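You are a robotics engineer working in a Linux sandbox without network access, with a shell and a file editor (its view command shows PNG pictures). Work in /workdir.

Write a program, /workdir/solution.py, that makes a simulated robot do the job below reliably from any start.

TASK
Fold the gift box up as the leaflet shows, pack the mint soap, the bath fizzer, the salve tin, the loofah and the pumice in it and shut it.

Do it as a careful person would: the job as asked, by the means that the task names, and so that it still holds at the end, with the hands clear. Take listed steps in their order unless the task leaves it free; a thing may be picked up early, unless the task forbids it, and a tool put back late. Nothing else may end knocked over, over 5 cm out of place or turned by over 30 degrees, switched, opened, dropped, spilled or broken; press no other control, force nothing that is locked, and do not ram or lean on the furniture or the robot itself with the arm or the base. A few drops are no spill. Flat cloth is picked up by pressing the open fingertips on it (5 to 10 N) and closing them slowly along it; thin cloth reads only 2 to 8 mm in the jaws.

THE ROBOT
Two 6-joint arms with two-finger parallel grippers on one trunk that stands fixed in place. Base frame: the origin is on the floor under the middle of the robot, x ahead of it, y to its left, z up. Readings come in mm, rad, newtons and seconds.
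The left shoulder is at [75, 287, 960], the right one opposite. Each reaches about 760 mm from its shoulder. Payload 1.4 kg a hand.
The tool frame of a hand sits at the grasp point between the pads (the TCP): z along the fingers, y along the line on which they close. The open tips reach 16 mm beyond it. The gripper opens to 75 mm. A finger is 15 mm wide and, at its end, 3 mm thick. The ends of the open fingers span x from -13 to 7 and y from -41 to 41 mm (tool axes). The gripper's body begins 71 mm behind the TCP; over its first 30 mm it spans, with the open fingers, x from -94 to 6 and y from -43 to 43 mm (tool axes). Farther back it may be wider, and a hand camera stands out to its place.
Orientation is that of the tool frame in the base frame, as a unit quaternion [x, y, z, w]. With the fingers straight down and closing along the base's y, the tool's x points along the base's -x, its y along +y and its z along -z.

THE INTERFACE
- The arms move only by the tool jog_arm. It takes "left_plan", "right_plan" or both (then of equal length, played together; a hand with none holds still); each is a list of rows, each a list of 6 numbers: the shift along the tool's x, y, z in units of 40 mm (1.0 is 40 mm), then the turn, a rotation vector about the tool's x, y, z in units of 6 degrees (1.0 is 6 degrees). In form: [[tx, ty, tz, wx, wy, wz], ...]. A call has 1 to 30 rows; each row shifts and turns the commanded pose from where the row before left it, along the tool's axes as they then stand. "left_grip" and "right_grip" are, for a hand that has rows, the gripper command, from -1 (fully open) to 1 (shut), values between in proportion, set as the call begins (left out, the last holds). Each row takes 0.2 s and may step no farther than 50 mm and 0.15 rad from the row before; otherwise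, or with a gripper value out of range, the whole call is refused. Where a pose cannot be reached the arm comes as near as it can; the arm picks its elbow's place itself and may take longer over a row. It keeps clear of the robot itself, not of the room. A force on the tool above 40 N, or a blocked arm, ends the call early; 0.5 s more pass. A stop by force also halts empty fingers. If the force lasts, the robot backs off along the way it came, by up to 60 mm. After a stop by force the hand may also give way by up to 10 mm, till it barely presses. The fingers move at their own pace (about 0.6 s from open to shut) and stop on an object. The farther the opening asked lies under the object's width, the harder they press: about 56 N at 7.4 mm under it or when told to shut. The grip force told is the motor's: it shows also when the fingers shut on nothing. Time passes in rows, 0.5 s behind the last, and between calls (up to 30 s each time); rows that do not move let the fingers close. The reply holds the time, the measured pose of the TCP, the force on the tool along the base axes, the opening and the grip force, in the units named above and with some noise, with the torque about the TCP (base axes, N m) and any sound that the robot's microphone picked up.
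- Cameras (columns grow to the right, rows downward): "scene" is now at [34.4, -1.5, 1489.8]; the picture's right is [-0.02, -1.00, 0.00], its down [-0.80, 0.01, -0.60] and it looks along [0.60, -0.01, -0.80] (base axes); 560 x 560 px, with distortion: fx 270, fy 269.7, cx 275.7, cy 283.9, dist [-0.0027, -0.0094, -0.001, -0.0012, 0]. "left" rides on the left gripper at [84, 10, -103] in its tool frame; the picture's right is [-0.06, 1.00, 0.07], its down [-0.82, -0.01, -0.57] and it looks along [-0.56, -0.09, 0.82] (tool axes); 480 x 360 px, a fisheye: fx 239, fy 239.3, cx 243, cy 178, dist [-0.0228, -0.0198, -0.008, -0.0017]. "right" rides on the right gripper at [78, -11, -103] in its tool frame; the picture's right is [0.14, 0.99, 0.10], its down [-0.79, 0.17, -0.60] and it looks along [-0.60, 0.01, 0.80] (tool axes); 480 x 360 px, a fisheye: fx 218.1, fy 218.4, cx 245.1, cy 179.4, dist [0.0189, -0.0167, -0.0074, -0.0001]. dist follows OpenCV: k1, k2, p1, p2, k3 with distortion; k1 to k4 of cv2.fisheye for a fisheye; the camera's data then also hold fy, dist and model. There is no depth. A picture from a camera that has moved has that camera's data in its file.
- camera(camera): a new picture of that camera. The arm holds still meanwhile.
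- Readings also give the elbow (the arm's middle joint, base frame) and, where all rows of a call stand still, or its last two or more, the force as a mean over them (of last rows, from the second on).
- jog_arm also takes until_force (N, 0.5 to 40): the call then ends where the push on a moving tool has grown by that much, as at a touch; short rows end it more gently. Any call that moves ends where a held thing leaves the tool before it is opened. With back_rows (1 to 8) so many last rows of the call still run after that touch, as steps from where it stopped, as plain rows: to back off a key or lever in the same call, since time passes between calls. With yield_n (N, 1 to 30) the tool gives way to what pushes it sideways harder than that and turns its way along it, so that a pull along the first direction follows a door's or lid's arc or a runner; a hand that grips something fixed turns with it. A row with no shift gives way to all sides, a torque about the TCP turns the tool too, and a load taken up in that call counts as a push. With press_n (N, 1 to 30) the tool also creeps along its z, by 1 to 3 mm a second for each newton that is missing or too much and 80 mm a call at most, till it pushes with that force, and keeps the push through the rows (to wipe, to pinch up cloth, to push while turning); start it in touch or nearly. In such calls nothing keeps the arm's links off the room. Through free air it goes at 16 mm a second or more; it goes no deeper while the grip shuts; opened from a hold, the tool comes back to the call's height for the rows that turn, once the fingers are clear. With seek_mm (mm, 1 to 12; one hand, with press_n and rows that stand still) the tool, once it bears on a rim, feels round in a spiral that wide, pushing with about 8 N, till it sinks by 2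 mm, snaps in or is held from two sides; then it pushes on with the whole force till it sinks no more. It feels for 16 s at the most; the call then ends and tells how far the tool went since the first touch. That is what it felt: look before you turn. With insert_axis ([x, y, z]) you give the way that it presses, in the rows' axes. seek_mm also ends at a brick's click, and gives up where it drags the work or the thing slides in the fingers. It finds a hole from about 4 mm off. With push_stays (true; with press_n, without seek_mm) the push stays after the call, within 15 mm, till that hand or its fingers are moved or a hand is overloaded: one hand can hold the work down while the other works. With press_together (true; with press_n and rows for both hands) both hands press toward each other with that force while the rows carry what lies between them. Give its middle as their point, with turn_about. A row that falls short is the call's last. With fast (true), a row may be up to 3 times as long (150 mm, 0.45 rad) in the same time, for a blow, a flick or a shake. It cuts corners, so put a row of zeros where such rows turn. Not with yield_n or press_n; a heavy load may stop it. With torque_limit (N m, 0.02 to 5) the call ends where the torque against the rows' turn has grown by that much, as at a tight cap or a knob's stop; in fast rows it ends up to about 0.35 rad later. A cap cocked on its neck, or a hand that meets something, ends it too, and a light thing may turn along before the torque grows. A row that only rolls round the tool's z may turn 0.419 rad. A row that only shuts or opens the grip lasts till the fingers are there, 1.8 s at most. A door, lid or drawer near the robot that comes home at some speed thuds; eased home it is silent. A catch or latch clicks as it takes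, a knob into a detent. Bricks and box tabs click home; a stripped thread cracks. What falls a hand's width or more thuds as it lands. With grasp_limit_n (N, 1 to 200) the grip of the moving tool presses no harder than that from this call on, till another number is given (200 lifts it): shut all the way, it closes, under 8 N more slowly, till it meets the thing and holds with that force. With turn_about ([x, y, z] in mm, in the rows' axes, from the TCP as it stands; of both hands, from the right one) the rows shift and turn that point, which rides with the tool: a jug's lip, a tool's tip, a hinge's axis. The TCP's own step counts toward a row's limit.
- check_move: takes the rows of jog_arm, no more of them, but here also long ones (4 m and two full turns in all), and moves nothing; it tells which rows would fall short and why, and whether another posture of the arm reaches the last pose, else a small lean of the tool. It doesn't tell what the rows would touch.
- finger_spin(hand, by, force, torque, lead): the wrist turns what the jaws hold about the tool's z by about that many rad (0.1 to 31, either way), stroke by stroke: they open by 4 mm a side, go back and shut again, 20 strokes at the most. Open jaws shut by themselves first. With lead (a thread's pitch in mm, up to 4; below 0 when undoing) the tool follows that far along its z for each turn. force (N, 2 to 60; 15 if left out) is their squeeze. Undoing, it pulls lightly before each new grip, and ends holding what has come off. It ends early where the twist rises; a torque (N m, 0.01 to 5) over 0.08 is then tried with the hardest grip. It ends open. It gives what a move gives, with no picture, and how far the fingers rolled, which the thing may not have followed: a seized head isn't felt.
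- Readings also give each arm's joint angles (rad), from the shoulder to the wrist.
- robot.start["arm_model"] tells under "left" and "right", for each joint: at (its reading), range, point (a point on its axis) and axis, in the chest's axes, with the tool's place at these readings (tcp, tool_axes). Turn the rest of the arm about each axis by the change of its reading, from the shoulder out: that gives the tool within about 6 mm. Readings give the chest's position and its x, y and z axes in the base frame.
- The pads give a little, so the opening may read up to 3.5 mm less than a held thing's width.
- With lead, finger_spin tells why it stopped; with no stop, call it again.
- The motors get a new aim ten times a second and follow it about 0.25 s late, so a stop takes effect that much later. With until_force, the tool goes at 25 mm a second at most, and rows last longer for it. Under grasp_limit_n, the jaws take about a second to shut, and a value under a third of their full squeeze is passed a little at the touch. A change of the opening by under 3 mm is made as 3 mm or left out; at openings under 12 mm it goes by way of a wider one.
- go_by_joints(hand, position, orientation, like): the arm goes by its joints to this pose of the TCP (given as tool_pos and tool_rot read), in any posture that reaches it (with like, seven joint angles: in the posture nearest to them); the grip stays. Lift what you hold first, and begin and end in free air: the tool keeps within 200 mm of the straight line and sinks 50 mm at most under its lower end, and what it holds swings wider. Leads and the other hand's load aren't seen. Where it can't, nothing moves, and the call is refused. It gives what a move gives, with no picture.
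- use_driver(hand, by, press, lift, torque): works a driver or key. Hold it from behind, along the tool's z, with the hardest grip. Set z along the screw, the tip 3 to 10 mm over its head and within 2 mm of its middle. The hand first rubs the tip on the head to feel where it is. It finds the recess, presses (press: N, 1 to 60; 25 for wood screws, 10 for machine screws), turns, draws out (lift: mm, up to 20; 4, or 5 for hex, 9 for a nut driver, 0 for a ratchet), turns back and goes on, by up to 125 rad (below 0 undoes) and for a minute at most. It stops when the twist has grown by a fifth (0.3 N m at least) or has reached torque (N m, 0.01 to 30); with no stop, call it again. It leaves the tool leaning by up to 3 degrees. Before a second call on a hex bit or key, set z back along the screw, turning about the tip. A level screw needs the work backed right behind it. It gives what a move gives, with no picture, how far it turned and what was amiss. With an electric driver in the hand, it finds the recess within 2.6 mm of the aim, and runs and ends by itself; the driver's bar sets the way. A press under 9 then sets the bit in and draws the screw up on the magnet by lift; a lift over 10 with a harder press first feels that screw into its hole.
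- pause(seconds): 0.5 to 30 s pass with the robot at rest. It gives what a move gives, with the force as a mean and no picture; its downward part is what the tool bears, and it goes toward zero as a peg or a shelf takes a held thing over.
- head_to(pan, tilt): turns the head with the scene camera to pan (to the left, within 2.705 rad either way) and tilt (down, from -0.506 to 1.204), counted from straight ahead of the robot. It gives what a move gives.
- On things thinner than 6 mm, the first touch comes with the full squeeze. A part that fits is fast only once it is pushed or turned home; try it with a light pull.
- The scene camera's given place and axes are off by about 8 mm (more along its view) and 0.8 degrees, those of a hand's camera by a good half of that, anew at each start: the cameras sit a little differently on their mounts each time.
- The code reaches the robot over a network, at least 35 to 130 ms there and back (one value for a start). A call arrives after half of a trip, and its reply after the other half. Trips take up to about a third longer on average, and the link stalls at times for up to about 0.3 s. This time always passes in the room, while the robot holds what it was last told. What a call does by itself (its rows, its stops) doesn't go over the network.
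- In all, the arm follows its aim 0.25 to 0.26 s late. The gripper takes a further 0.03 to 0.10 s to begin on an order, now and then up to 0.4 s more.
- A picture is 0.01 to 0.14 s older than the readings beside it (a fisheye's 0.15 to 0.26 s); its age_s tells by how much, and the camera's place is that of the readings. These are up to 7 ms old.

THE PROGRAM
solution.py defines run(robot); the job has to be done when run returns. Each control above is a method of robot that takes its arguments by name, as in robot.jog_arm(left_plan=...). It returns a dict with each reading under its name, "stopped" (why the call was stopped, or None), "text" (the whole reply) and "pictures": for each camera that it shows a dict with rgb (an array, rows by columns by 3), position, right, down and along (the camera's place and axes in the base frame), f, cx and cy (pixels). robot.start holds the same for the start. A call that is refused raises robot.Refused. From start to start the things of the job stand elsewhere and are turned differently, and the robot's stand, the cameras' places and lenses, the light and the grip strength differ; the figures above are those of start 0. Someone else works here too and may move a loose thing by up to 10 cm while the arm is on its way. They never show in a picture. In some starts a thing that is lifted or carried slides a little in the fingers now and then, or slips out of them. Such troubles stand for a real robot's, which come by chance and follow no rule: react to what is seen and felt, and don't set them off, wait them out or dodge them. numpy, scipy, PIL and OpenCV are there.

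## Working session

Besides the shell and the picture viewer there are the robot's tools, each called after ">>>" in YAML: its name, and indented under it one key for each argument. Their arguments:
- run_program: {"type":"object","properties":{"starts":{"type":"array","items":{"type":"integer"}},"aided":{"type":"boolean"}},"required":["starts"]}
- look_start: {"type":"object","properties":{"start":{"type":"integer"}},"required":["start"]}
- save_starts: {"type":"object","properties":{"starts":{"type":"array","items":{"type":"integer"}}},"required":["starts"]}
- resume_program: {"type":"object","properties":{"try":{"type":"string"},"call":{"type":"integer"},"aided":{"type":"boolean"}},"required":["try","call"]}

Start 0 reads:
time_s: 0.0
left_tool_pos: [264.2, 74.2, 1010.1]
left_tool_rot: [0.0, 1.0, -0.011, 0.007]
left_ft_force: [0.3, 0.4, 1.1]
left_wrist_torque: [-0.01, -0.04, -0.04]
left_gripper_width: 75.1
left_grasp_force: 0.1
left_joint angles: [0.735, 0.227, 0.0, 1.45, 1.44, 1.564, 0.735]
left_elbow: [119.1, 247.0, 1217.3]
right_tool_pos: [318.2, -534.9, 954.4]
right_tool_rot: [0.001, 1.0, -0.012, -0.001]
right_ft_force: [0.7, -0.4, 0.0]
right_wrist_torque: [-0.01, 0.02, 0.03]
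right_gripper_width: 75.1
right_grasp_force: 0.1
right_joint angles: [-0.653, 0.419, 0.0, 1.419, 1.29, 1.59, -0.651]
right_elbow: [161.1, -376.9, 1201.0]
chest position: [-0.0, -0.0, 960.0]
chest axes: [[1.0, 0.0001, 0.0], [-0.0001, 1.0, 0.0], [0.0, 0.0, 1.0]]
head pan, tilt: [-0.017, 0.925]
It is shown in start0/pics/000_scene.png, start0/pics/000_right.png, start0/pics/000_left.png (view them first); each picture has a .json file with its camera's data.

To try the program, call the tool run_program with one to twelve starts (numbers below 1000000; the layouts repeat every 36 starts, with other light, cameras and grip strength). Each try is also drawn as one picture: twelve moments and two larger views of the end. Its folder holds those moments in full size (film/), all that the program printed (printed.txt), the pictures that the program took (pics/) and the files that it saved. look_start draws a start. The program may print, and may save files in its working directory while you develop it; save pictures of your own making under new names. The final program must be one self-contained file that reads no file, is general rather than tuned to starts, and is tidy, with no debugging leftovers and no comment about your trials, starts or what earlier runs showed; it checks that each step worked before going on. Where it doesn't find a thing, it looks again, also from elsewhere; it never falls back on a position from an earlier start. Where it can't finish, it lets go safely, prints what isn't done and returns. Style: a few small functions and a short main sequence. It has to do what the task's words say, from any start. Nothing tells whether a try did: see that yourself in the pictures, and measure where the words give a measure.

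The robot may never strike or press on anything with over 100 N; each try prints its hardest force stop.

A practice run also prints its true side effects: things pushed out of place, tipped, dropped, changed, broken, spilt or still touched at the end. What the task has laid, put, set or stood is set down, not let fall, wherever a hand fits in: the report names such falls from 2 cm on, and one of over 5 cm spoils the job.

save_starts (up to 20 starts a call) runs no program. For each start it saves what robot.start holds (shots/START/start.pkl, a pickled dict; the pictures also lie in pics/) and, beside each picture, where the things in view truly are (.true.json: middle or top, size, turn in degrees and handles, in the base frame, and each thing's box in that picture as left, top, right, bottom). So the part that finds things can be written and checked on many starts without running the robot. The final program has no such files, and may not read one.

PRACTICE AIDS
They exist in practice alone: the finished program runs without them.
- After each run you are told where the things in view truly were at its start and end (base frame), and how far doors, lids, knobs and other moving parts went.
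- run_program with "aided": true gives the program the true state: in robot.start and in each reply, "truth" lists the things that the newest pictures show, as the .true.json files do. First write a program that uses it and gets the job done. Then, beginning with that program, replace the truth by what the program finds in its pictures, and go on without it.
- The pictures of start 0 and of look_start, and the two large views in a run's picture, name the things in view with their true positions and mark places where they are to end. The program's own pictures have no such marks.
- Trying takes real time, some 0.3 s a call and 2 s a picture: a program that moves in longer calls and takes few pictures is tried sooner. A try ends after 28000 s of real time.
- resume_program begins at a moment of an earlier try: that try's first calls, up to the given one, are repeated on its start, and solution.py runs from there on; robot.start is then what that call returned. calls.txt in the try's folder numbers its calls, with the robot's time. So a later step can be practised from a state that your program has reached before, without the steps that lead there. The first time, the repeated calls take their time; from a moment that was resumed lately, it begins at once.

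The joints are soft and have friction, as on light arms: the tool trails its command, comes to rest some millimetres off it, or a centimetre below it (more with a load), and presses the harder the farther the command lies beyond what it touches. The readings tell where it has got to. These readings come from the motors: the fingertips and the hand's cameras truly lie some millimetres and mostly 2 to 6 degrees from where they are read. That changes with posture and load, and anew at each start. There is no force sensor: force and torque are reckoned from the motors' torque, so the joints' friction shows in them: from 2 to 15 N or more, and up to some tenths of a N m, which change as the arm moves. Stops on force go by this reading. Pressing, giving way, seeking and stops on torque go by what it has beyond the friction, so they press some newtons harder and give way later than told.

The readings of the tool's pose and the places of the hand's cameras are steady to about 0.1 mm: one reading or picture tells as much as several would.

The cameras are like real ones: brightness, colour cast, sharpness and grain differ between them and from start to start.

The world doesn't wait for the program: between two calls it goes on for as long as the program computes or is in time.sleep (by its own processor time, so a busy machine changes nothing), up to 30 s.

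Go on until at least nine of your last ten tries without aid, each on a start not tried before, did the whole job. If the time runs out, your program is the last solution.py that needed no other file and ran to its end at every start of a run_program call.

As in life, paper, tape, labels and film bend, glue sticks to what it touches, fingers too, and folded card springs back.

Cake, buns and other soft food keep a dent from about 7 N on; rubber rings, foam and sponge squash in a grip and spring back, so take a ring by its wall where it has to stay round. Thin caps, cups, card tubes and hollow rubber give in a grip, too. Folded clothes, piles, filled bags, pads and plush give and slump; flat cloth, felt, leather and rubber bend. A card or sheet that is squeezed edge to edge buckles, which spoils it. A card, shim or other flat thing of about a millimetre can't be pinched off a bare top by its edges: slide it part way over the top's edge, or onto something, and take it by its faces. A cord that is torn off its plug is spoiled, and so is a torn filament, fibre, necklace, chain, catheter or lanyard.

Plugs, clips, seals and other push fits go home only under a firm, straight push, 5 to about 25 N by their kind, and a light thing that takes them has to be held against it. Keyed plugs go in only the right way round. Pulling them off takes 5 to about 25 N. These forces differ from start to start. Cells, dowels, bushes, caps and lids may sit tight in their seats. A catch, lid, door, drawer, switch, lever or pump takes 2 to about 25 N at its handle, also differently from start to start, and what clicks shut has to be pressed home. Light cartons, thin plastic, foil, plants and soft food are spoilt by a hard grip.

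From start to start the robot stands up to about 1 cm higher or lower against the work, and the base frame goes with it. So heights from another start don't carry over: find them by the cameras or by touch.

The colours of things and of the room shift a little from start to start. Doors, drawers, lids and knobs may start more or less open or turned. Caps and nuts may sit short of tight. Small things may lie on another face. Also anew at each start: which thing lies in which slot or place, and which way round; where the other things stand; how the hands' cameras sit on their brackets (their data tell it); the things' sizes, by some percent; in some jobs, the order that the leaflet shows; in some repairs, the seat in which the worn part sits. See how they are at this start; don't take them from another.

```bash
cd /workdir; ls -laR . | head -50; cat start0/pics/*.json; nproc; free -g; python3 -c "import cv2, scipy, numpy; print(cv2.__version__, scipy.__version__, numpy.__version__)"
```

```text
.:
total 16
drwxr-xr-x  4 agent agent 4096 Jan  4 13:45 .
drwxr-xr-x 22 root  root  4096 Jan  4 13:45 ..
drwxr-xr-x  2 agent agent 4096 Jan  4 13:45 pics
drwxr-xr-x  3 agent agent 4096 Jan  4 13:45 start0

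./pics:
total 8
drwxr-xr-x 2 agent agent 4096 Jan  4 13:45 .
drwxr-xr-x 4 agent agent 4096 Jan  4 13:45 ..

./start0:
total 12
drwxr-xr-x 3 agent agent 4096 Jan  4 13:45 .
drwxr-xr-x 4 agent agent 4096 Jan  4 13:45 ..
drwxr-xr-x 2 agent agent 4096 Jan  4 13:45 pics

./start0/pics:
total 960
drwxr-xr-x 2 agent agent   4096 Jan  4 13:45 .
drwxr-xr-x 3 agent agent   4096 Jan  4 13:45 ..
-rw-r--r-- 1 agent agent    273 Jan  1  1970 000_left.json
-rw-r--r-- 1 agent agent 237382 Jan  1  1970 000_left.png
-rw-r--r-- 1 agent agent    277 Jan  1  1970 000_right.json
-rw-r--r-- 1 agent agent 256063 Jan  1  1970 000_right.png
-rw-r--r-- 1 agent agent    275 Jan  1  1970 000_scene.json
-rw-r--r-- 1 agent agent 466457 Jan  1  1970 000_scene.png
{"position": [177.7, 86.9, 1110.0], "right": [0.062, 0.9936, -0.0949], "down": [0.8163, 0.0042, 0.5776], "along": [0.5742, -0.1132, -0.8108], "f": 239.0, "cx": 243.0, "cy": 178.0, "fy": 239.3, "dist": [-0.0228, -0.0198, -0.008, -0.0017], "model": "fisheye", "age_s": 0.186}{"position": [239.5, -543.4, 1056.9], "right": [-0.1365, 0.9833, -0.1205], "down": [0.7866, 0.1814, 0.5902], "along": [0.6023, -0.0142, -0.7982], "f": 218.1, "cx": 245.1, "cy": 179.4, "fy": 218.4, "dist": [0.0189, -0.0167, -0.0074, -0.0001], "model": "fisheye", "age_s": 0.232}{"position": [34.4, -1.5, 1489.8], "right": [-0.0178, -0.9998, 0.0], "down": [-0.7986, 0.0142, -0.6016], "along": [0.6015, -0.0107, -0.7988], "f": 270.0, "cx": 275.7, "cy": 283.9, "fy": 269.7, "dist": [-0.0027, -0.0094, -0.001, -0.0012, 0], "model": "radial", "age_s": 0.039}2
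               total        used        free      shared  buff/cache   available
Mem:               3           0           3           0           0           3
Swap:              0           0           0
4.12.0 1.16.1 2.3.5
```

View /workdir/start0/pics/000_scene.png

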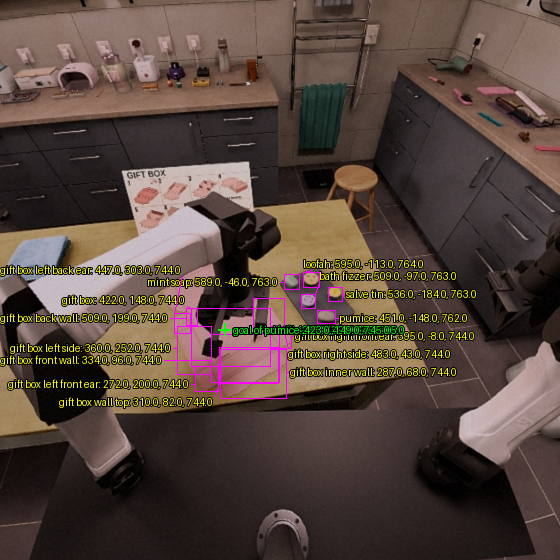

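View /workdir/start0/pics/000_right.png

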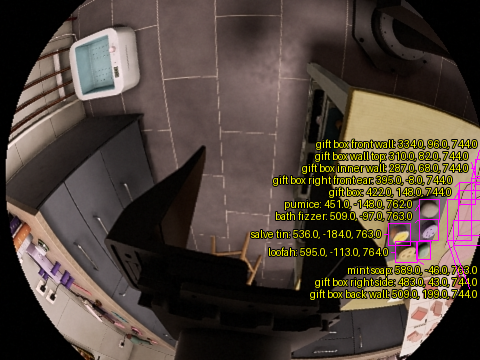

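View /workdir/start0/pics/000_left.png

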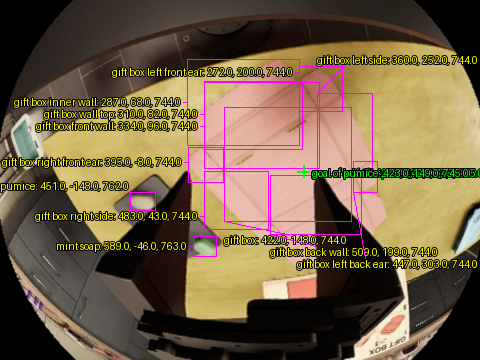

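>>> save_starts:
  starts: [0,1,2,3,4,5,6,7,8,9,10,11,12,13,14,15,16,17,18,19]

```text
shots/0: start.pkl, pics/000_scene.true.json, pics/000_right.true.json, pics/000_left.true.json
shots/1: start.pkl, pics/000_scene.true.json, pics/000_right.true.json, pics/000_left.true.json
shots/2: start.pkl, pics/000_scene.true.json, pics/000_right.true.json, pics/000_left.true.json
shots/3: start.pkl, pics/000_scene.true.json, pics/000_right.true.json, pics/000_left.true.json
shots/4: start.pkl, pics/000_scene.true.json, pics/000_right.true.json, pics/000_left.true.json
shots/5: start.pkl, pics/000_scene.true.json, pics/000_right.true.json, pics/000_left.true.json
shots/6: start.pkl, pics/000_scene.true.json, pics/000_right.true.json, pics/000_left.true.json
shots/7: start.pkl, pics/000_scene.true.json, pics/000_right.true.json, pics/000_left.true.json
shots/8: start.pkl, pics/000_scene.true.json, pics/000_right.true.json, pics/000_left.true.json
shots/9: start.pkl, pics/000_scene.true.json, pics/000_right.true.json, pics/000_left.true.json
shots/10: start.pkl, pics/000_scene.true.json, pics/000_right.true.json, pics/000_left.true.json
shots/11: start.pkl, pics/000_scene.true.json, pics/000_right.true.json, pics/000_left.true.json
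shots/12: start.pkl, pics/000_scene.true.json, pics/000_right.true.json, pics/000_left.true.json
shots/13: start.pkl, pics/000_scene.true.json, pics/000_right.true.json, pics/000_left.true.json
shots/14: start.pkl, pics/000_scene.true.json, pics/000_right.true.json, pics/000_left.true.json
shots/15: start.pkl, pics/000_scene.true.json, pics/000_right.true.json, pics/000_left.true.json
shots/16: start.pkl, pics/000_scene.true.json, pics/000_right.true.json, pics/000_left.true.json
shots/17: start.pkl, pics/000_scene.true.json, pics/000_right.true.json, pics/000_left.true.json
shots/18: start.pkl, pics/000_scene.true.json, pics/000_right.true.json, pics/000_left.true.json
shots/19: start.pkl, pics/000_scene.true.json, pics/000_right.true.json, pics/000_left.true.json
```

```bash
cd /workdir; ls shots/0 shots/0/pics; cat shots/0/pics/000_scene.true.json; python3 -c "
import pickle
d=pickle.load(open('shots/0/start.pkl','rb'))
for k,v in d.items():
    if k!='pictures': print(k,':',v)
for k,v in d['pictures'].items(): print(k,{a:(b if a!='rgb' else b.shape) for a,b in v.items()})
"
```

```text
shots/0:
pics
start.pkl

shots/0/pics:
000_left.json
000_left.png
000_left.true.json
000_right.json
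000_right.png
000_right.true.json
000_scene.json
000_scene.png
000_scene.true.json
{"time_s": 0.0, "things": [{"name": "gift box", "centre": [422.0, 148.0, 744.0], "size": [193.0, 153.0, 3.0], "yaw": -59.0, "tilt": 0, "foot_top_z": [742.0, 745.0], "box": [191, 308, 270, 366]}, {"name": "mint soap", "centre": [589.0, -46.0, 763.0], "size": [52.0, 35.0, 22.0], "yaw": -141.0, "tilt": 0, "foot_top_z": [752.0, 774.0], "box": [284, 274, 299, 289]}, {"name": "gift box inside", "top": [423.0, 149.0, 745.0], "size": [166.0, 116.0], "yaw": -59.0}, {"name": "bath fizzer", "centre": [509.0, -97.0, 763.0], "size": [45.0, 45.0, 22.0], "yaw": -143.0, "tilt": 0, "foot_top_z": [752.0, 774.0], "box": [301, 294, 315, 308]}, {"name": "salve tin", "centre": [536.0, -184.0, 763.0], "size": [43.0, 43.0, 22.0], "yaw": -26.0, "tilt": 0, "foot_top_z": [752.0, 774.0], "box": [328, 287, 342, 301]}, {"name": "loofah", "centre": [595.0, -113.0, 764.0], "corners": [[567.0, -115.0, 772.0], [576.0, -134.0, 772.0], [622.0, -111.0, 772.0], [613.0, -93.0, 772.0]], "top_z": 775.0, "box": [303, 272, 319, 287]}, {"name": "pumice", "centre": [451.0, -148.0, 762.0], "size": [56.0, 37.0, 21.0], "yaw": 83.0, "tilt": 0, "foot_top_z": [752.0, 773.0], "box": [317, 310, 335, 323]}, {"name": "gift box inner wall", "centre": [287.0, 68.0, 744.0], "handles": [[273.0, 60.0, 744.0]], "moves": "turns", "axis": [-0.51, 0.86, 0.0], "pivot": [308.0, 81.0, 744.0], "now": -0.0, "shut_open": [90.0, 0.0], "box": [220, 349, 286, 398]}, {"name": "gift box wall top", "centre": [310.0, 82.0, 744.0], "moves": "turns", "axis": [-0.51, 0.86, 0.0], "pivot": [313.0, 84.0, 744.0], "now": -0.0, "shut_open": [90.0, 0.0], "box": [219, 347, 278, 383]}, {"name": "gift box front wall", "centre": [334.0, 96.0, 744.0], "moves": "turns", "axis": [-0.51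, 0.86, 0.0], "pivot": [356.0, 109.0, 744.0], "now": -0.0, "shut_open": [90.0, 0.0], "box": [211, 334, 279, 382]}, {"name": "gift box left front ear", "centre": [272.0, 200.0, 744.0], "handles": [[257.0, 180.0, 744.0]], "moves": "turns", "axis": [-0.51, 0.86, 0.0], "pivot": [297.0, 216.0, 744.0], "now": -0.0, "shut_open": [90.0, 0.0], "box": [195, 366, 218, 391]}, {"name": "gift box right front ear", "centre": [395.0, -8.0, 744.0], "handles": [[373.0, -16.0, 744.0]], "moves": "turns", "axis": [-0.51, 0.86, 0.0], "pivot": [420.0, 6.0, 744.0], "now": -0.0, "shut_open": [90.0, 0.0], "box": [270, 326, 291, 348]}, {"name": "gift box left side", "centre": [360.0, 252.0, 744.0], "moves": "turns", "axis": [0.86, 0.51, 0.0], "pivot": [373.0, 231.0, 744.0], "now": 0.0, "shut_open": [90.0, 0.0], "box": [177, 326, 211, 374]}, {"name": "gift box right side", "centre": [483.0, 43.0, 744.0], "moves": "turns", "axis": [-0.86, -0.51, 0.0], "pivot": [471.0, 65.0, 744.0], "now": 0.0, "shut_open": [90.0, 0.0], "box": [253, 298, 284, 333]}, {"name": "gift box back wall", "centre": [509.0, 199.0, 744.0], "moves": "turns", "axis": [0.51, -0.86, 0.0], "pivot": [488.0, 187.0, 744.0], "now": -0.0, "shut_open": [90.0, 0.0], "box": [186, 308, 197, 325]}, {"name": "gift box left back ear", "centre": [447.0, 303.0, 744.0], "handles": [[470.0, 305.0, 744.0]], "moves": "turns", "axis": [0.51, -0.86, 0.0], "pivot": [423.0, 290.0, 744.0], "now": 0.0, "shut_open": [90.0, 0.0], "box": [174, 313, 190, 333]}]}stopped : None
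text : time_s: 0.0
left_tool_pos: [264.2, 74.2, 1010.1]
left_tool_rot: [0.0, 1.0, -0.011, 0.007]
left_ft_force: [0.3, 0.4, 1.1]
left_wrist_torque: [-0.01, -0.04, -0.04]
left_gripper_width: 75.1
left_grasp_force: 0.1
left_joint angles: [0.735, 0.227, 0.0, 1.45, 1.44, 1.564, 0.735]
left_elbow: [119.1, 247.0, 1217.3]
right_tool_pos: [318.2, -534.9, 954.4]
right_tool_rot: [0.001, 1.0, -0.012, -0.001]
right_ft_force: [0.7, -0.4, 0.0]
right_wrist_torque: [-0.01, 0.02, 0.03]
right_gripper_width: 75.1
right_grasp_force: 0.1
right_joint angles: [-0.653, 0.419, 0.0, 1.419, 1.29, 1.59, -0.651]
right_elbow: [161.1, -376.9, 1201.0]
chest position: [-0.0, -0.0, 960.0]
chest axes: [[1.0, 0.0001, 0.0], [-0.0001, 1.0, 0.0], [0.0, 0.0, 1.0]]
head pan, tilt: [-0.017, 0.925]
time_s : 0.0
left_tool_pos : [264.2, 74.2, 1010.1]
left_tool_rot : [0.0, 1.0, -0.011, 0.007]
left_ft_force : [0.3, 0.4, 1.1]
left_wrist_torque : [-0.01, -0.04, -0.04]
left_gripper_width : 75.1
left_grasp_force : 0.1
left_joint angles : [0.735, 0.227, 0.0, 1.45, 1.44, 1.564, 0.735]
left_elbow : [119.1, 247.0, 1217.3]
right_tool_pos : [318.2, -534.9, 954.4]
right_tool_rot : [0.001, 1.0, -0.012, -0.001]
right_ft_force : [0.7, -0.4, 0.0]
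right_wrist_torque : [-0.01, 0.02, 0.03]
right_gripper_width : 75.1
right_grasp_force : 0.1
right_joint angles : [-0.653, 0.419, 0.0, 1.419, 1.29, 1.59, -0.651]
right_elbow : [161.1, -376.9, 1201.0]
chest position : [-0.0, -0.0, 960.0]
chest axes : [[1.0, 0.0001, 0.0], [-0.0001, 1.0, 0.0], [0.0, 0.0, 1.0]]
head pan, tilt : [-0.017, 0.925]
arm_model : {'left': {'at': [0.73461, 0.22742, 0.0, 1.44967, 1.4392, 1.56329, 0.73391], 'range': [[-2.58309, 3.01942], [-1.53589, 2.05949], [0.0, 0.0], [0.03491, 3.05433], [-1.53589, 1.53589], [0.03491, 3.10669], [-2.05949, 2.05949]], 'point': [[60.0, 300.0, -40.9], [74.8, 286.6, 0.0], [74.8, 286.6, 0.0], [119.0, 246.7, 257.2], [304.5, 79.1, 290.9], [335.2, 51.4, 217.9], [306.4, 77.1, 181.6]], 'axis': [[0.0, 0.0, -1.0], [0.6702, 0.7421, 0.0], [0.0, 0.0, 0.0], [0.6702, 0.7421, 0.0], [0.6702, 0.7421, 0.0], [0.7419, -0.67, 0.0253], [-0.0138, 0.0225, 0.9997]], 'slides': [False, False, False, False, False, False, False], 'tcp': [264.2, 74.2, 50.0], 'tool_axes': [[-0.9999, 0.0005, -0.0138], [0.0008, 0.9997, -0.0225], [0.0138, -0.0225, -0.9997]]}, 'right': {'at': [-0.6524, 0.41958, 0.0, 1.41878, 1.2898, 1.59069, -0.65136], 'range': [[-2.58309, 3.01942], [-1.53589, 2.05949], [0.0, 0.0], [0.03491, 3.05433], [-1.53589, 1.53589], [0.03491, 3.10669], [-2.05949, 2.05949]], 'point': [[60.0, -300.0, -40.9], [75.9, -312.1, 0.0], [75.9, -312.1, 0.0], [161.4, -377.4, 241.1], [361.7, -530.5, 234.2], [393.9, -555.1, 160.8], [362.5, -532.0, 124.9]], 'axis': [[0.0, 0.0, 1.0], [0.6071, 0.7946, 0.0], [0.0, 0.0, 0.0], [0.6071, 0.7946, 0.0], [0.6071, 0.7946, 0.0], [-0.7946, 0.607, -0.0136], [-0.0013, -0.0241, -0.9997]], 'slides': [False, False, False, False, False, False, False], 'tcp': [318.3, -535.1, -6.0], 'tool_axes': [[-1.0, 0.0013, 0.0012], [0.0012, 0.9997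, -0.0241], [-0.0013, -0.0241, -0.9997]]}}
scene {'position': array([  34.4,   -1.5, 1489.8]), 'right': array([-0.0178, -0.9998,  0.    ]), 'down': array([-0.7986,  0.0142, -0.6016]), 'along': array([ 0.6015, -0.0107, -0.7988]), 'f': 270.0, 'cx': 275.7, 'cy': 283.9, 'fy': 269.7, 'dist': array([-0.0027, -0.0094, -0.001 , -0.0012,  0.    ]), 'model': 'radial', 'age_s': 0.039, 'rgb': (560, 560, 3)}
right {'position': array([ 239.5, -543.4, 1056.9]), 'right': array([-0.1365,  0.9833, -0.1205]), 'down': array([0.7866, 0.1814, 0.5902]), 'along': array([ 0.6023, -0.0142, -0.7982]), 'f': 218.1, 'cx': 245.1, 'cy': 179.4, 'fy': 218.4, 'dist': array([ 0.0189, -0.0167, -0.0074, -0.0001]), 'model': 'fisheye', 'age_s': 0.232, 'rgb': (360, 480, 3)}
left {'position': array([ 177.7,   86.9, 1110. ]), 'right': array([ 0.062 ,  0.9936, -0.0949]), 'down': array([0.8163, 0.0042, 0.5776]), 'along': array([ 0.5742, -0.1132, -0.8108]), 'f': 239.0, 'cx': 243.0, 'cy': 178.0, 'fy': 239.3, 'dist': array([-0.0228, -0.0198, -0.008 , -0.0017]), 'model': 'fisheye', 'age_s': 0.186, 'rgb': (360, 480, 3)}
```

```bash
cd /workdir; mkdir -p dev tmp; cat > dev/mont.py <<'E'
import sys, cv2, numpy as np
def mont(ims, cols, out, scale=1.0, labels=None):
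    ims=[cv2.imread(i) if isinstance(i,str) else i for i in ims]
    if scale!=1: ims=[cv2.resize(i,None,fx=scale,fy=scale,interpolation=cv2.INTER_CUBIC if scale>1 else cv2.INTER_AREA) for i in ims]
    h=max(i.shape[0] for i in ims); w=max(i.shape[1] for i in ims)
    rows=(len(ims)+cols-1)//cols
    M=np.zeros((rows*h,cols*w,3),np.uint8)
    for k,i in enumerate(ims):
        y,x=(k//cols)*h,(k%cols)*w
        M[y:y+i.shape[0],x:x+i.shape[1]]=i
        if labels: cv2.putText(M,str(labels[k]),(x+4,y+14),0,0.45,(0,255,255),1)
    cv2.imwrite(out,M)
if __name__=='__main__':
    import os
    mont(sys.argv[4:],int(sys.argv[2]),sys.argv[1],float(sys.argv[3]),[os.path.basename(s) for s in sys.argv[4:]])
E
python3 - <<'E'
import sys; sys.path.insert(0,'dev')
from mont import *
import json,pickle
ims=[cv2.imread(f'shots/{s}/pics/000_scene.png')[130:440,60:500] for s in range(20)]
mont(ims,4,'tmp/m.png',1,list(range(20)))
for s in range(20):
    T={}
    for c in ['scene','left','right']:
        for t in json.load(open(f'shots/{s}/pics/000_{c}.true.json'))['things']: T[t['name']]=t
    d=pickle.load(open(f'shots/{s}/start.pkl','rb'))
    b=T['gift box']
    print(s,b['centre'],b.get('size'),b.get('yaw'),T['gift box inside']['size'], [T[n]['centre'][:2] for n in ['mint soap','bath fizzer','salve tin','loofah','pumice'] if n in T], d['left_tool_pos'],d['right_tool_pos'])
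names=set()
for s in range(20):
    for c in ['scene','left','right']:
        for t in json.load(open(f'shots/{s}/pics/000_{c}.true.json'))['things']: names.add(t['name'])
print(names)
E
```

```text
0 [422.0, 148.0, 744.0] [193.0, 153.0, 3.0] -59.0 [166.0, 116.0] [[589.0, -46.0], [509.0, -97.0], [536.0, -184.0], [595.0, -113.0], [451.0, -148.0]] [264.2, 74.2, 1010.1] [318.2, -534.9, 954.4]
1 [365.0, 100.0, 746.0] [193.0, 153.0, 3.0] -59.0 [166.0, 116.0] [[437.0, -298.0], [386.0, -233.0], [439.0, -161.0], [499.0, -220.0], [514.0, -146.0]] [267.3, 55.4, 957.7] [326.7, -222.3, 1006.2]
2 [379.0, 145.0, 742.0] [193.0, 153.0, 3.0] -111.0 [166.0, 116.0] [[353.0, -230.0], [297.0, -160.0], [320.0, -274.0], [273.0, -221.0], [221.0, -177.0]] [273.5, -6.7, 953.8] [322.7, -265.4, 1017.8]
3 [349.0, 164.0, 751.0] [193.0, 153.0, 3.0] -94.0 [166.0, 116.0] [[293.0, -120.0], [351.0, -84.0], [330.0, -213.0], [383.0, -174.0], [418.0, -235.0]] [269.4, 61.0, 962.3] [335.9, -207.5, 962.1]
4 [402.0, 112.0, 734.0] [193.0, 153.0, 3.0] -85.0 [166.0, 116.0] [[329.0, -206.0], [431.0, -239.0], [373.0, -111.0], [464.0, -149.0], [510.0, -245.0]] [263.4, 68.8, 972.5] [352.2, -281.7, 945.0]
5 [275.0, 277.0, 739.0] [193.0, 153.0, 3.0] -4.0 [166.0, 116.0] [[224.0, -80.0], [299.0, -80.0], [287.0, -11.0], [221.0, -18.0], [358.0, -37.0]] [372.4, 278.5, 949.9] [271.2, -24.4, 982.5]
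6 [385.0, 301.0, 732.0] [193.0, 153.0, 3.0] -51.0 [166.0, 116.0] [[546.0, 33.0], [612.0, 45.0], [496.0, -38.0], [597.0, -48.0], [532.0, -116.0]] [324.4, 226.1, 943.4] [323.3, -86.9, 943.4]
7 [358.0, 343.0, 747.0] [193.0, 153.0, 3.0] -76.0 [166.0, 116.0] [[372.0, 74.0], [480.0, 27.0], [456.0, 83.0], [397.0, 4.0], [442.0, -61.0]] [306.7, 250.9, 986.1] [296.5, -402.6, 953.7]
8 [442.0, 176.0, 734.0] [193.0, 153.0, 3.0] -93.0 [166.0, 116.0] [[480.0, -63.0], [496.0, -145.0], [392.0, -132.0], [448.0, -213.0], [363.0, -236.0]] [308.5, 121.0, 944.6] [287.2, -171.8, 1004.3]
9 [430.0, 212.0, 750.0] [193.0, 153.0, 3.0] -40.0 [166.0, 116.0] [[507.0, -187.0], [577.0, -120.0], [442.0, -118.0], [516.0, -80.0], [594.0, -14.0]] [299.8, 144.7, 962.0] [265.7, -454.4, 999.9]
10 [457.0, 112.0, 745.0] [193.0, 153.0, 3.0] -103.0 [166.0, 116.0] [[342.0, -128.0], [408.0, -240.0], [429.0, -135.0], [325.0, -188.0], [330.0, -324.0]] [273.1, 27.2, 956.9] [341.6, -198.7, 956.2]
11 [476.0, 178.0, 747.0] [193.0, 153.0, 3.0] -34.0 [166.0, 116.0] [[641.0, -226.0], [567.0, -205.0], [626.0, -303.0], [560.0, -270.0], [486.0, -254.0]] [312.3, 107.0, 959.0] [329.6, -209.9, 959.3]
12 [352.0, 302.0, 738.0] [193.0, 153.0, 3.0] -73.0 [166.0, 116.0] [[526.0, -102.0], [415.0, -40.0], [526.0, -19.0], [441.0, -135.0], [444.0, 55.0]] [344.7, 193.6, 949.2] [325.2, -80.7, 948.9]
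13 [471.0, 255.0, 749.0] [193.0, 153.0, 3.0] -80.0 [166.0, 116.0] [[570.0, -103.0], [488.0, -118.0], [559.0, -29.0], [468.0, -34.0], [498.0, 41.0]] [276.8, 189.3, 1012.7] [278.8, -435.5, 997.3]
14 [448.0, 93.0, 742.0] [193.0, 153.0, 3.0] -102.0 [166.0, 116.0] [[311.0, -315.0], [267.0, -259.0], [352.0, -253.0], [316.0, -189.0], [378.0, -155.0]] [272.2, -2.4, 954.4] [278.1, -316.9, 953.1]
15 [350.0, -25.0, 741.0] [193.0, 153.0, 3.0] -103.0 [166.0, 116.0] [[383.0, -269.0], [447.0, -273.0], [464.0, -338.0], [353.0, -350.0], [401.0, -404.0]] [271.1, -32.0, 955.0] [186.6, -626.8, 953.1]
16 [471.0, 174.0, 740.0] [193.0, 153.0, 3.0] -79.0 [166.0, 116.0] [[560.0, -179.0], [543.0, -244.0], [509.0, -142.0], [458.0, -236.0], [424.0, -159.0]] [258.0, 93.6, 1003.8] [358.6, -251.4, 951.1]
17 [429.0, 198.0, 749.0] [193.0, 153.0, 3.0] -107.0 [166.0, 116.0] [[402.0, -143.0], [246.0, -113.0], [298.0, -190.0], [334.0, -103.0], [236.0, -174.0]] [262.5, 79.8, 988.9] [305.6, -137.4, 960.0]
18 [401.0, 311.0, 748.0] [193.0, 153.0, 3.0] -125.0 [166.0, 116.0] [[336.0, -1.0], [389.0, 20.0], [357.0, -60.0], [443.0, -18.0], [410.0, -130.0]] [310.4, 247.8, 959.3] [293.5, -413.8, 977.7]
19 [388.0, 107.0, 740.0] [193.0, 153.0, 3.0] -82.0 [166.0, 116.0] [[375.0, -126.0], [414.0, -217.0], [453.0, -112.0], [473.0, -195.0], [452.0, -270.0]] [270.4, 45.8, 951.5] [310.3, -243.4, 1009.5]
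{'gift box right front ear', 'gift box wall top', 'gift box front wall', 'gift box inner wall', 'gift box right back ear', 'pumice', 'gift box right side', 'gift box inside', 'gift box left front ear', 'salve tin', 'gift box right lid wing', 'loofah', 'treats board', 'bath fizzer', 'gift box left side', 'gift box back wall', 'mint soap', 'gift box', 'gift box left back ear'}
```

View /workdir/tmp/m.png

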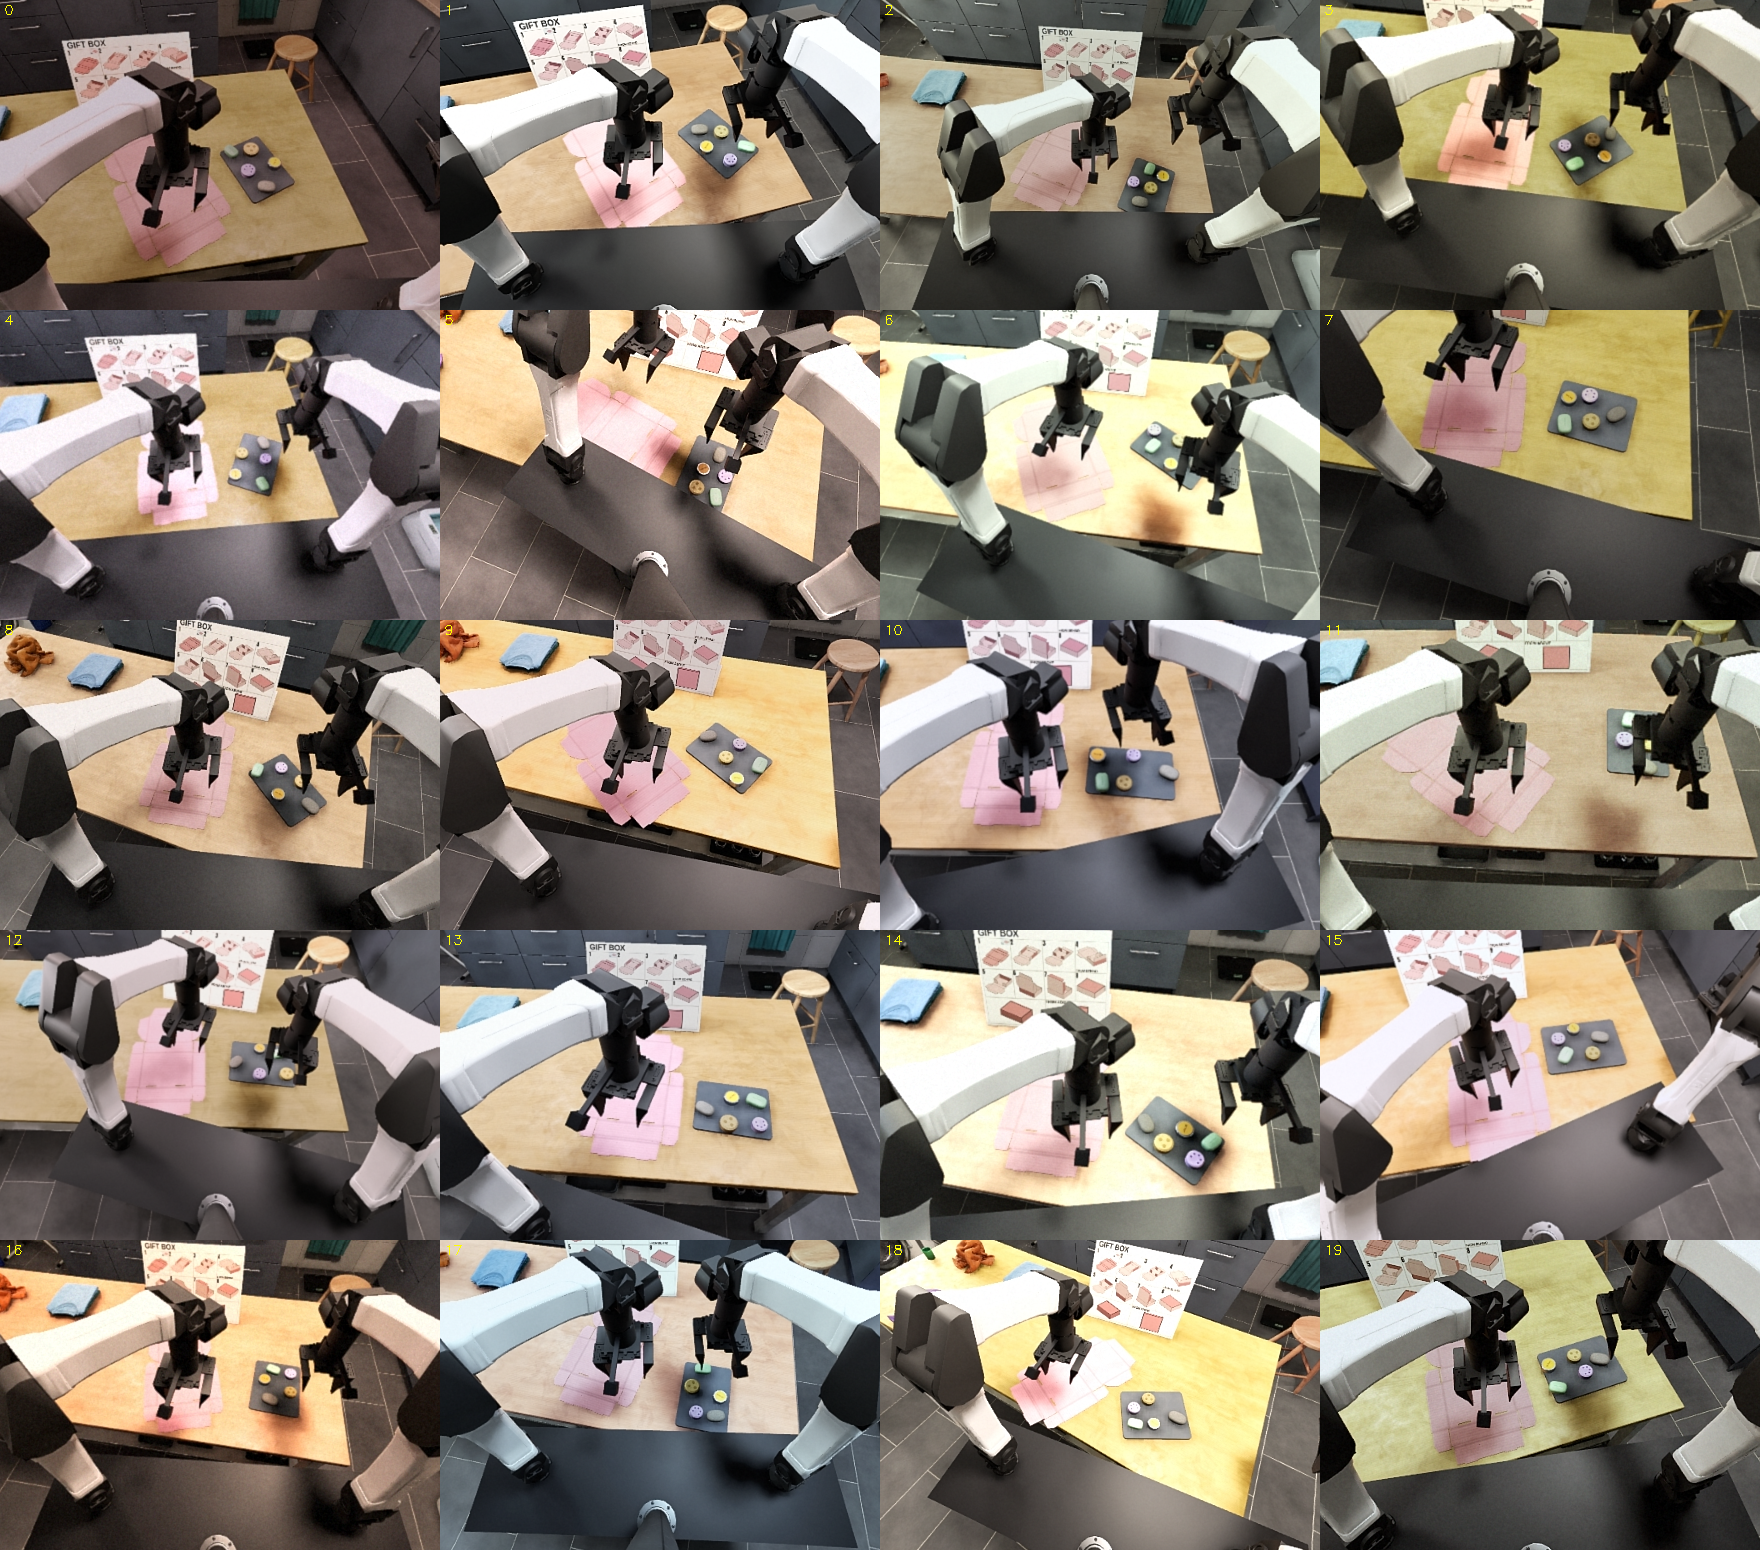

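>>> save_starts:
  starts: [20,21,22,23,24,25,26,27,28,29,30,31,32,33,34,35]

```text
shots/20: start.pkl, pics/000_scene.true.json, pics/000_right.true.json, pics/000_left.true.json
shots/21: start.pkl, pics/000_scene.true.json, pics/000_right.true.json, pics/000_left.true.json
shots/22: start.pkl, pics/000_scene.true.json, pics/000_right.true.json, pics/000_left.true.json
shots/23: start.pkl, pics/000_scene.true.json, pics/000_right.true.json, pics/000_left.true.json
shots/24: start.pkl, pics/000_scene.true.json, pics/000_right.true.json, pics/000_left.true.json
shots/25: start.pkl, pics/000_scene.true.json, pics/000_right.true.json, pics/000_left.true.json
shots/26: start.pkl, pics/000_scene.true.json, pics/000_right.true.json, pics/000_left.true.json
shots/27: start.pkl, pics/000_scene.true.json, pics/000_right.true.json, pics/000_left.true.json
shots/28: start.pkl, pics/000_scene.true.json, pics/000_right.true.json, pics/000_left.true.json
shots/29: start.pkl, pics/000_scene.true.json, pics/000_right.true.json, pics/000_left.true.json
shots/30: start.pkl, pics/000_scene.true.json, pics/000_right.true.json, pics/000_left.true.json
shots/31: start.pkl, pics/000_scene.true.json, pics/000_right.true.json, pics/000_left.true.json
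shots/32: start.pkl, pics/000_scene.true.json, pics/000_right.true.json, pics/000_left.true.json
shots/33: start.pkl, pics/000_scene.true.json, pics/000_right.true.json, pics/000_left.true.json
shots/34: start.pkl, pics/000_scene.true.json, pics/000_right.true.json, pics/000_left.true.json
shots/35: start.pkl, pics/000_scene.true.json, pics/000_right.true.json, pics/000_left.true.json
```

```bash
cd /workdir; cat > solution.py <<'E'
import numpy as np, json
from scipy.spatial.transform import Rotation as Rot
DOWN=np.diag([-1.,1,-1])
def run(robot):
    last=robot.start
    print(json.dumps(last.get('truth')))
    def go(h,p,R):
        try:
            r=robot.go_by_joints(hand=h,position=list(map(float,p)),orientation=list(map(float,Rot.from_matrix(R).as_quat())))
            print(r['text'])
        except robot.Refused as e:
            print('refused',e)
    go('left',[250,520,1000],DOWN)
    r=robot.camera(camera='scene'); print(r['text']); print(r.keys()); print(json.dumps(r.get('truth')))
    r=robot.jog_arm(left_plan=[[0,0,0.1,0,0,0]]); print(r['text']); print(r.keys(), r['pictures'].keys())
    r=robot.check_move(left_plan=[[0,0,0.1,0,0,0],[0,0,20,0,0,0]]); print(r)
    # leaflet
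    for p,pitch,yaw in [([520,230,1000],45,5),([620,260,960],45,8),([660,330,960],45,8),([660,180,960],45,8),([660,330,880],45,8),([660,180,880],45,8)]:
        R=Rot.from_euler('z',yaw,degrees=True).as_matrix()@Rot.from_euler('y',-pitch,degrees=True).as_matrix()@DOWN
        go('left',p,R)
        r=robot.camera(camera='left')
    for p,pitch,yaw in [([600,260,880],-10,31),([480,180,880],-20,31),([380,120,830],-20,31)]:
        R=Rot.from_euler('z',yaw,degrees=True).as_matrix()@Rot.from_euler('y',-pitch,degrees=True).as_matrix()@DOWN
        go('left',p,R)
        r=robot.camera(camera='left'); print(json.dumps(r.get('truth')))
E
```

```text
(no output)
```

>>> run_program:
  starts: [0]
  aided: true

```text
start 0: the program ran to its end; ended at 12 s after 22 calls; force stops 0; side effects: none; picture: runs/003_start0/film.png
truly, at the start (base frame, mm): gift box middle [422.0, 148.0, 744.0], turned -59.0 degrees; mint soap middle [589.0, -46.0, 763.0], turned -141.0 degrees; gift box inside top [423.0, 149.0, 745.0], turned -59.0 degrees; bath fizzer middle [509.0, -97.0, 763.0], turned -143.0 degrees; salve tin middle [536.0, -184.0, 763.0], turned -26.0 degrees; loofah middle [595.0, -113.0, 764.0]; pumice middle [451.0, -148.0, 762.0], turned 83.0 degrees; gift box inner wall middle [287.0, 68.0, 744.0], turned to -0.0 degrees (shut 90.0, open 0.0); gift box wall top middle [310.0, 82.0, 744.0], turned to -0.0 degrees (shut 90.0, open 0.0); gift box front wall middle [334.0, 96.0, 744.0], turned to -0.0 degrees (shut 90.0, open 0.0); gift box left front ear middle [272.0, 200.0, 744.0], turned to -0.0 degrees (shut 90.0, open 0.0); gift box right front ear middle [395.0, -8.0, 744.0], turned to -0.0 degrees (shut 90.0, open 0.0); gift box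 left side middle [360.0, 252.0, 744.0], turned to 0.0 degrees (shut 90.0, open 0.0); gift box right side middle [483.0, 43.0, 744.0], turned to 0.0 degrees (shut 90.0, open 0.0); gift box back wall middle [509.0, 199.0, 744.0], turned to -0.0 degrees (shut 90.0, open 0.0); gift box left back ear middle [447.0, 303.0, 744.0], turned to 0.0 degrees (shut 90.0, open 0.0)
truly, at the end (base frame, mm): gift box middle [422.0, 148.0, 744.0], turned -59.0 degrees; mint soap middle [589.0, -46.0, 763.0], turned -141.0 degrees; gift box inside top [423.0, 149.0, 745.0], turned -59.0 degrees; bath fizzer middle [509.0, -97.0, 763.0], turned -143.0 degrees; salve tin middle [536.0, -184.0, 763.0], turned -26.0 degrees; loofah middle [595.0, -113.0, 764.0]; pumice middle [451.0, -148.0, 762.0], turned 83.0 degrees; gift box front wall middle [334.0, 96.0, 744.0], turned to -0.0 degrees (shut 90.0, open 0.0); gift box wall top middle [310.0, 82.0, 744.0], turned to -0.0 degrees (shut 90.0, open 0.0); gift box inner wall middle [287.0, 68.0, 744.0], turned to -0.0 degrees (shut 90.0, open 0.0); gift box left side middle [360.0, 252.0, 744.0], turned to 0.0 degrees (shut 90.0, open 0.0); gift box left front ear middle [272.0, 200.0, 744.0], turned to -0.0 degrees (shut 90.0, open 0.0); gift box right side middle [483.0, 43.0, 744.0], turned to 0.0 degrees (shut 90.0, open 0.0); gift box right front ear middle [395.0, -8.0, 744.0], turned to -0.0 degrees (shut 90.0, open 0.0); gift box back wall middle [509.0, 199.0, 744.0], turned to -0.0 degrees (shut 90.0, open 0.0); gift box left back ear middle [447.0, 303.0, 744.0], turned to 0.0 degrees (shut 90.0, open 0.0)
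truly, parts that move: gift box inner wall turns from 90 (shut) to 0 (open) degrees: -0 at the start, -0 to -0 on the way, -0 at the end; gift box wall top turns from 90 (shut) to 0 (open) degrees: -0 at the start, -0 to -0 on the way, -0 at the end; gift box front wall turns from 90 (shut) to 0 (open) degrees: -0 at the start, -0 to -0 on the way, -0 at the end; gift box left front ear turns from 90 (shut) to 0 (open) degrees: -0 at the start, -0 to -0 on the way, -0 at the end; gift box right front ear turns from 90 (shut) to 0 (open) degrees: -0 at the start, -0 to -0 on the way, -0 at the end; gift box left side turns from 90 (shut) to 0 (open) degrees: 0 at the start, 0 to 0 on the way, 0 at the end; gift box right side turns from 90 (shut) to 0 (open) degrees: 0 at the start, 0 to 0 on the way, 0 at the end; gift box back wall turns from 90 (shut) to 0 (open) degrees: -0 at the start, -0 to -0 on the way, -0 at the end
_z": [752.0, 774.0]}, {"name": "gift box inside", "top": [423.0, 149.0, 745.0], "size": [166.0, 116.0], "yaw": -59.0}, {"name": "bath fizzer", "centre": [509.0, -97.0, 763.0], "size": [45.0, 45.0, 22.0], "yaw": -143.0, "tilt": 0, "foot_top_z": [752.0, 774.0]}, {"name": "salve tin", "centre": [536.0, -184.0, 763.0], "size": [43.0, 43.0, 22.0], "yaw": -26.0, "tilt": 0, "foot_top_z": [752.0, 774.0]}, {"name": "loofah", "centre": [595.0, -113.0, 764.0], "corners": [[567.0, -115.0, 772.0], [576.0, -134.0, 772.0], [622.0, -111.0, 772.0], [613.0, -93.0, 772.0]], "top_z": 775.0}, {"name": "pumice", "centre": [451.0, -148.0, 762.0], "size": [56.0, 37.0, 21.0], "yaw": 83.0, "tilt": 0, "foot_top_z": [752.0, 773.0]}, {"name": "gift box front wall", "centre": [334.0, 96.0, 744.0], "moves": "turns", "axis": [-0.51, 0.86, 0.0], "pivot": [356.0, 109.0, 744.0], "now":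 -0.0, "shut_open": [90.0, 0.0]}, {"name": "gift box wall top", "centre": [310.0, 82.0, 744.0], "moves": "turns", "axis": [-0.51, 0.86, 0.0], "pivot": [313.0, 84.0, 744.0], "now": -0.0, "shut_open": [90.0, 0.0]}, {"name": "gift box inner wall", "centre": [287.0, 68.0, 744.0], "handles": [[273.0, 60.0, 744.0]], "moves": "turns", "axis": [-0.51, 0.86, 0.0], "pivot": [308.0, 81.0, 744.0], "now": -0.0, "shut_open": [90.0, 0.0]}, {"name": "gift box left side", "centre": [360.0, 252.0, 744.0], "moves": "turns", "axis": [0.86, 0.51, 0.0], "pivot": [373.0, 231.0, 744.0], "now": 0.0, "shut_open": [90.0, 0.0]}, {"name": "gift box left front ear", "centre": [272.0, 200.0, 744.0], "handles": [[257.0, 180.0, 744.0]], "moves": "turns", "axis": [-0.51, 0.86, 0.0], "pivot": [297.0, 216.0, 744.0], "now": -0.0, "shut_open": [90.0, 0.0]}, {"name": "gift box right side", "centre": [483.0, 43.0, 744.0], "moves": "turns", "axis": [-0.86, -0.51, 0.0], "pivot": [471.0, 65.0, 744.0], "now": 0.0, "shut_open": [90.0, 0.0]}, {"name": "gift box right front ear", "centre": [395.0, -8.0, 744.0], "handles": [[373.0, -16.0, 744.0]], "moves": "turns", "axis": [-0.51, 0.86, 0.0], "pivot": [420.0, 6.0, 744.0], "now": -0.0, "shut_open": [90.0, 0.0]}, {"name": "gift box back wall", "centre": [509.0, 199.0, 744.0], "moves": "turns", "axis": [0.51, -0.86, 0.0], "pivot": [488.0, 187.0, 744.0], "now": -0.0, "shut_open": [90.0, 0.0]}, {"name": "gift box left back ear", "centre": [447.0, 303.0, 744.0], "handles": [[470.0, 305.0, 744.0]], "moves": "turns", "axis": [0.51, -0.86, 0.0], "pivot": [423.0, 290.0, 744.0], "now": 0.0, "shut_open": [90.0, 0.0]}]
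```

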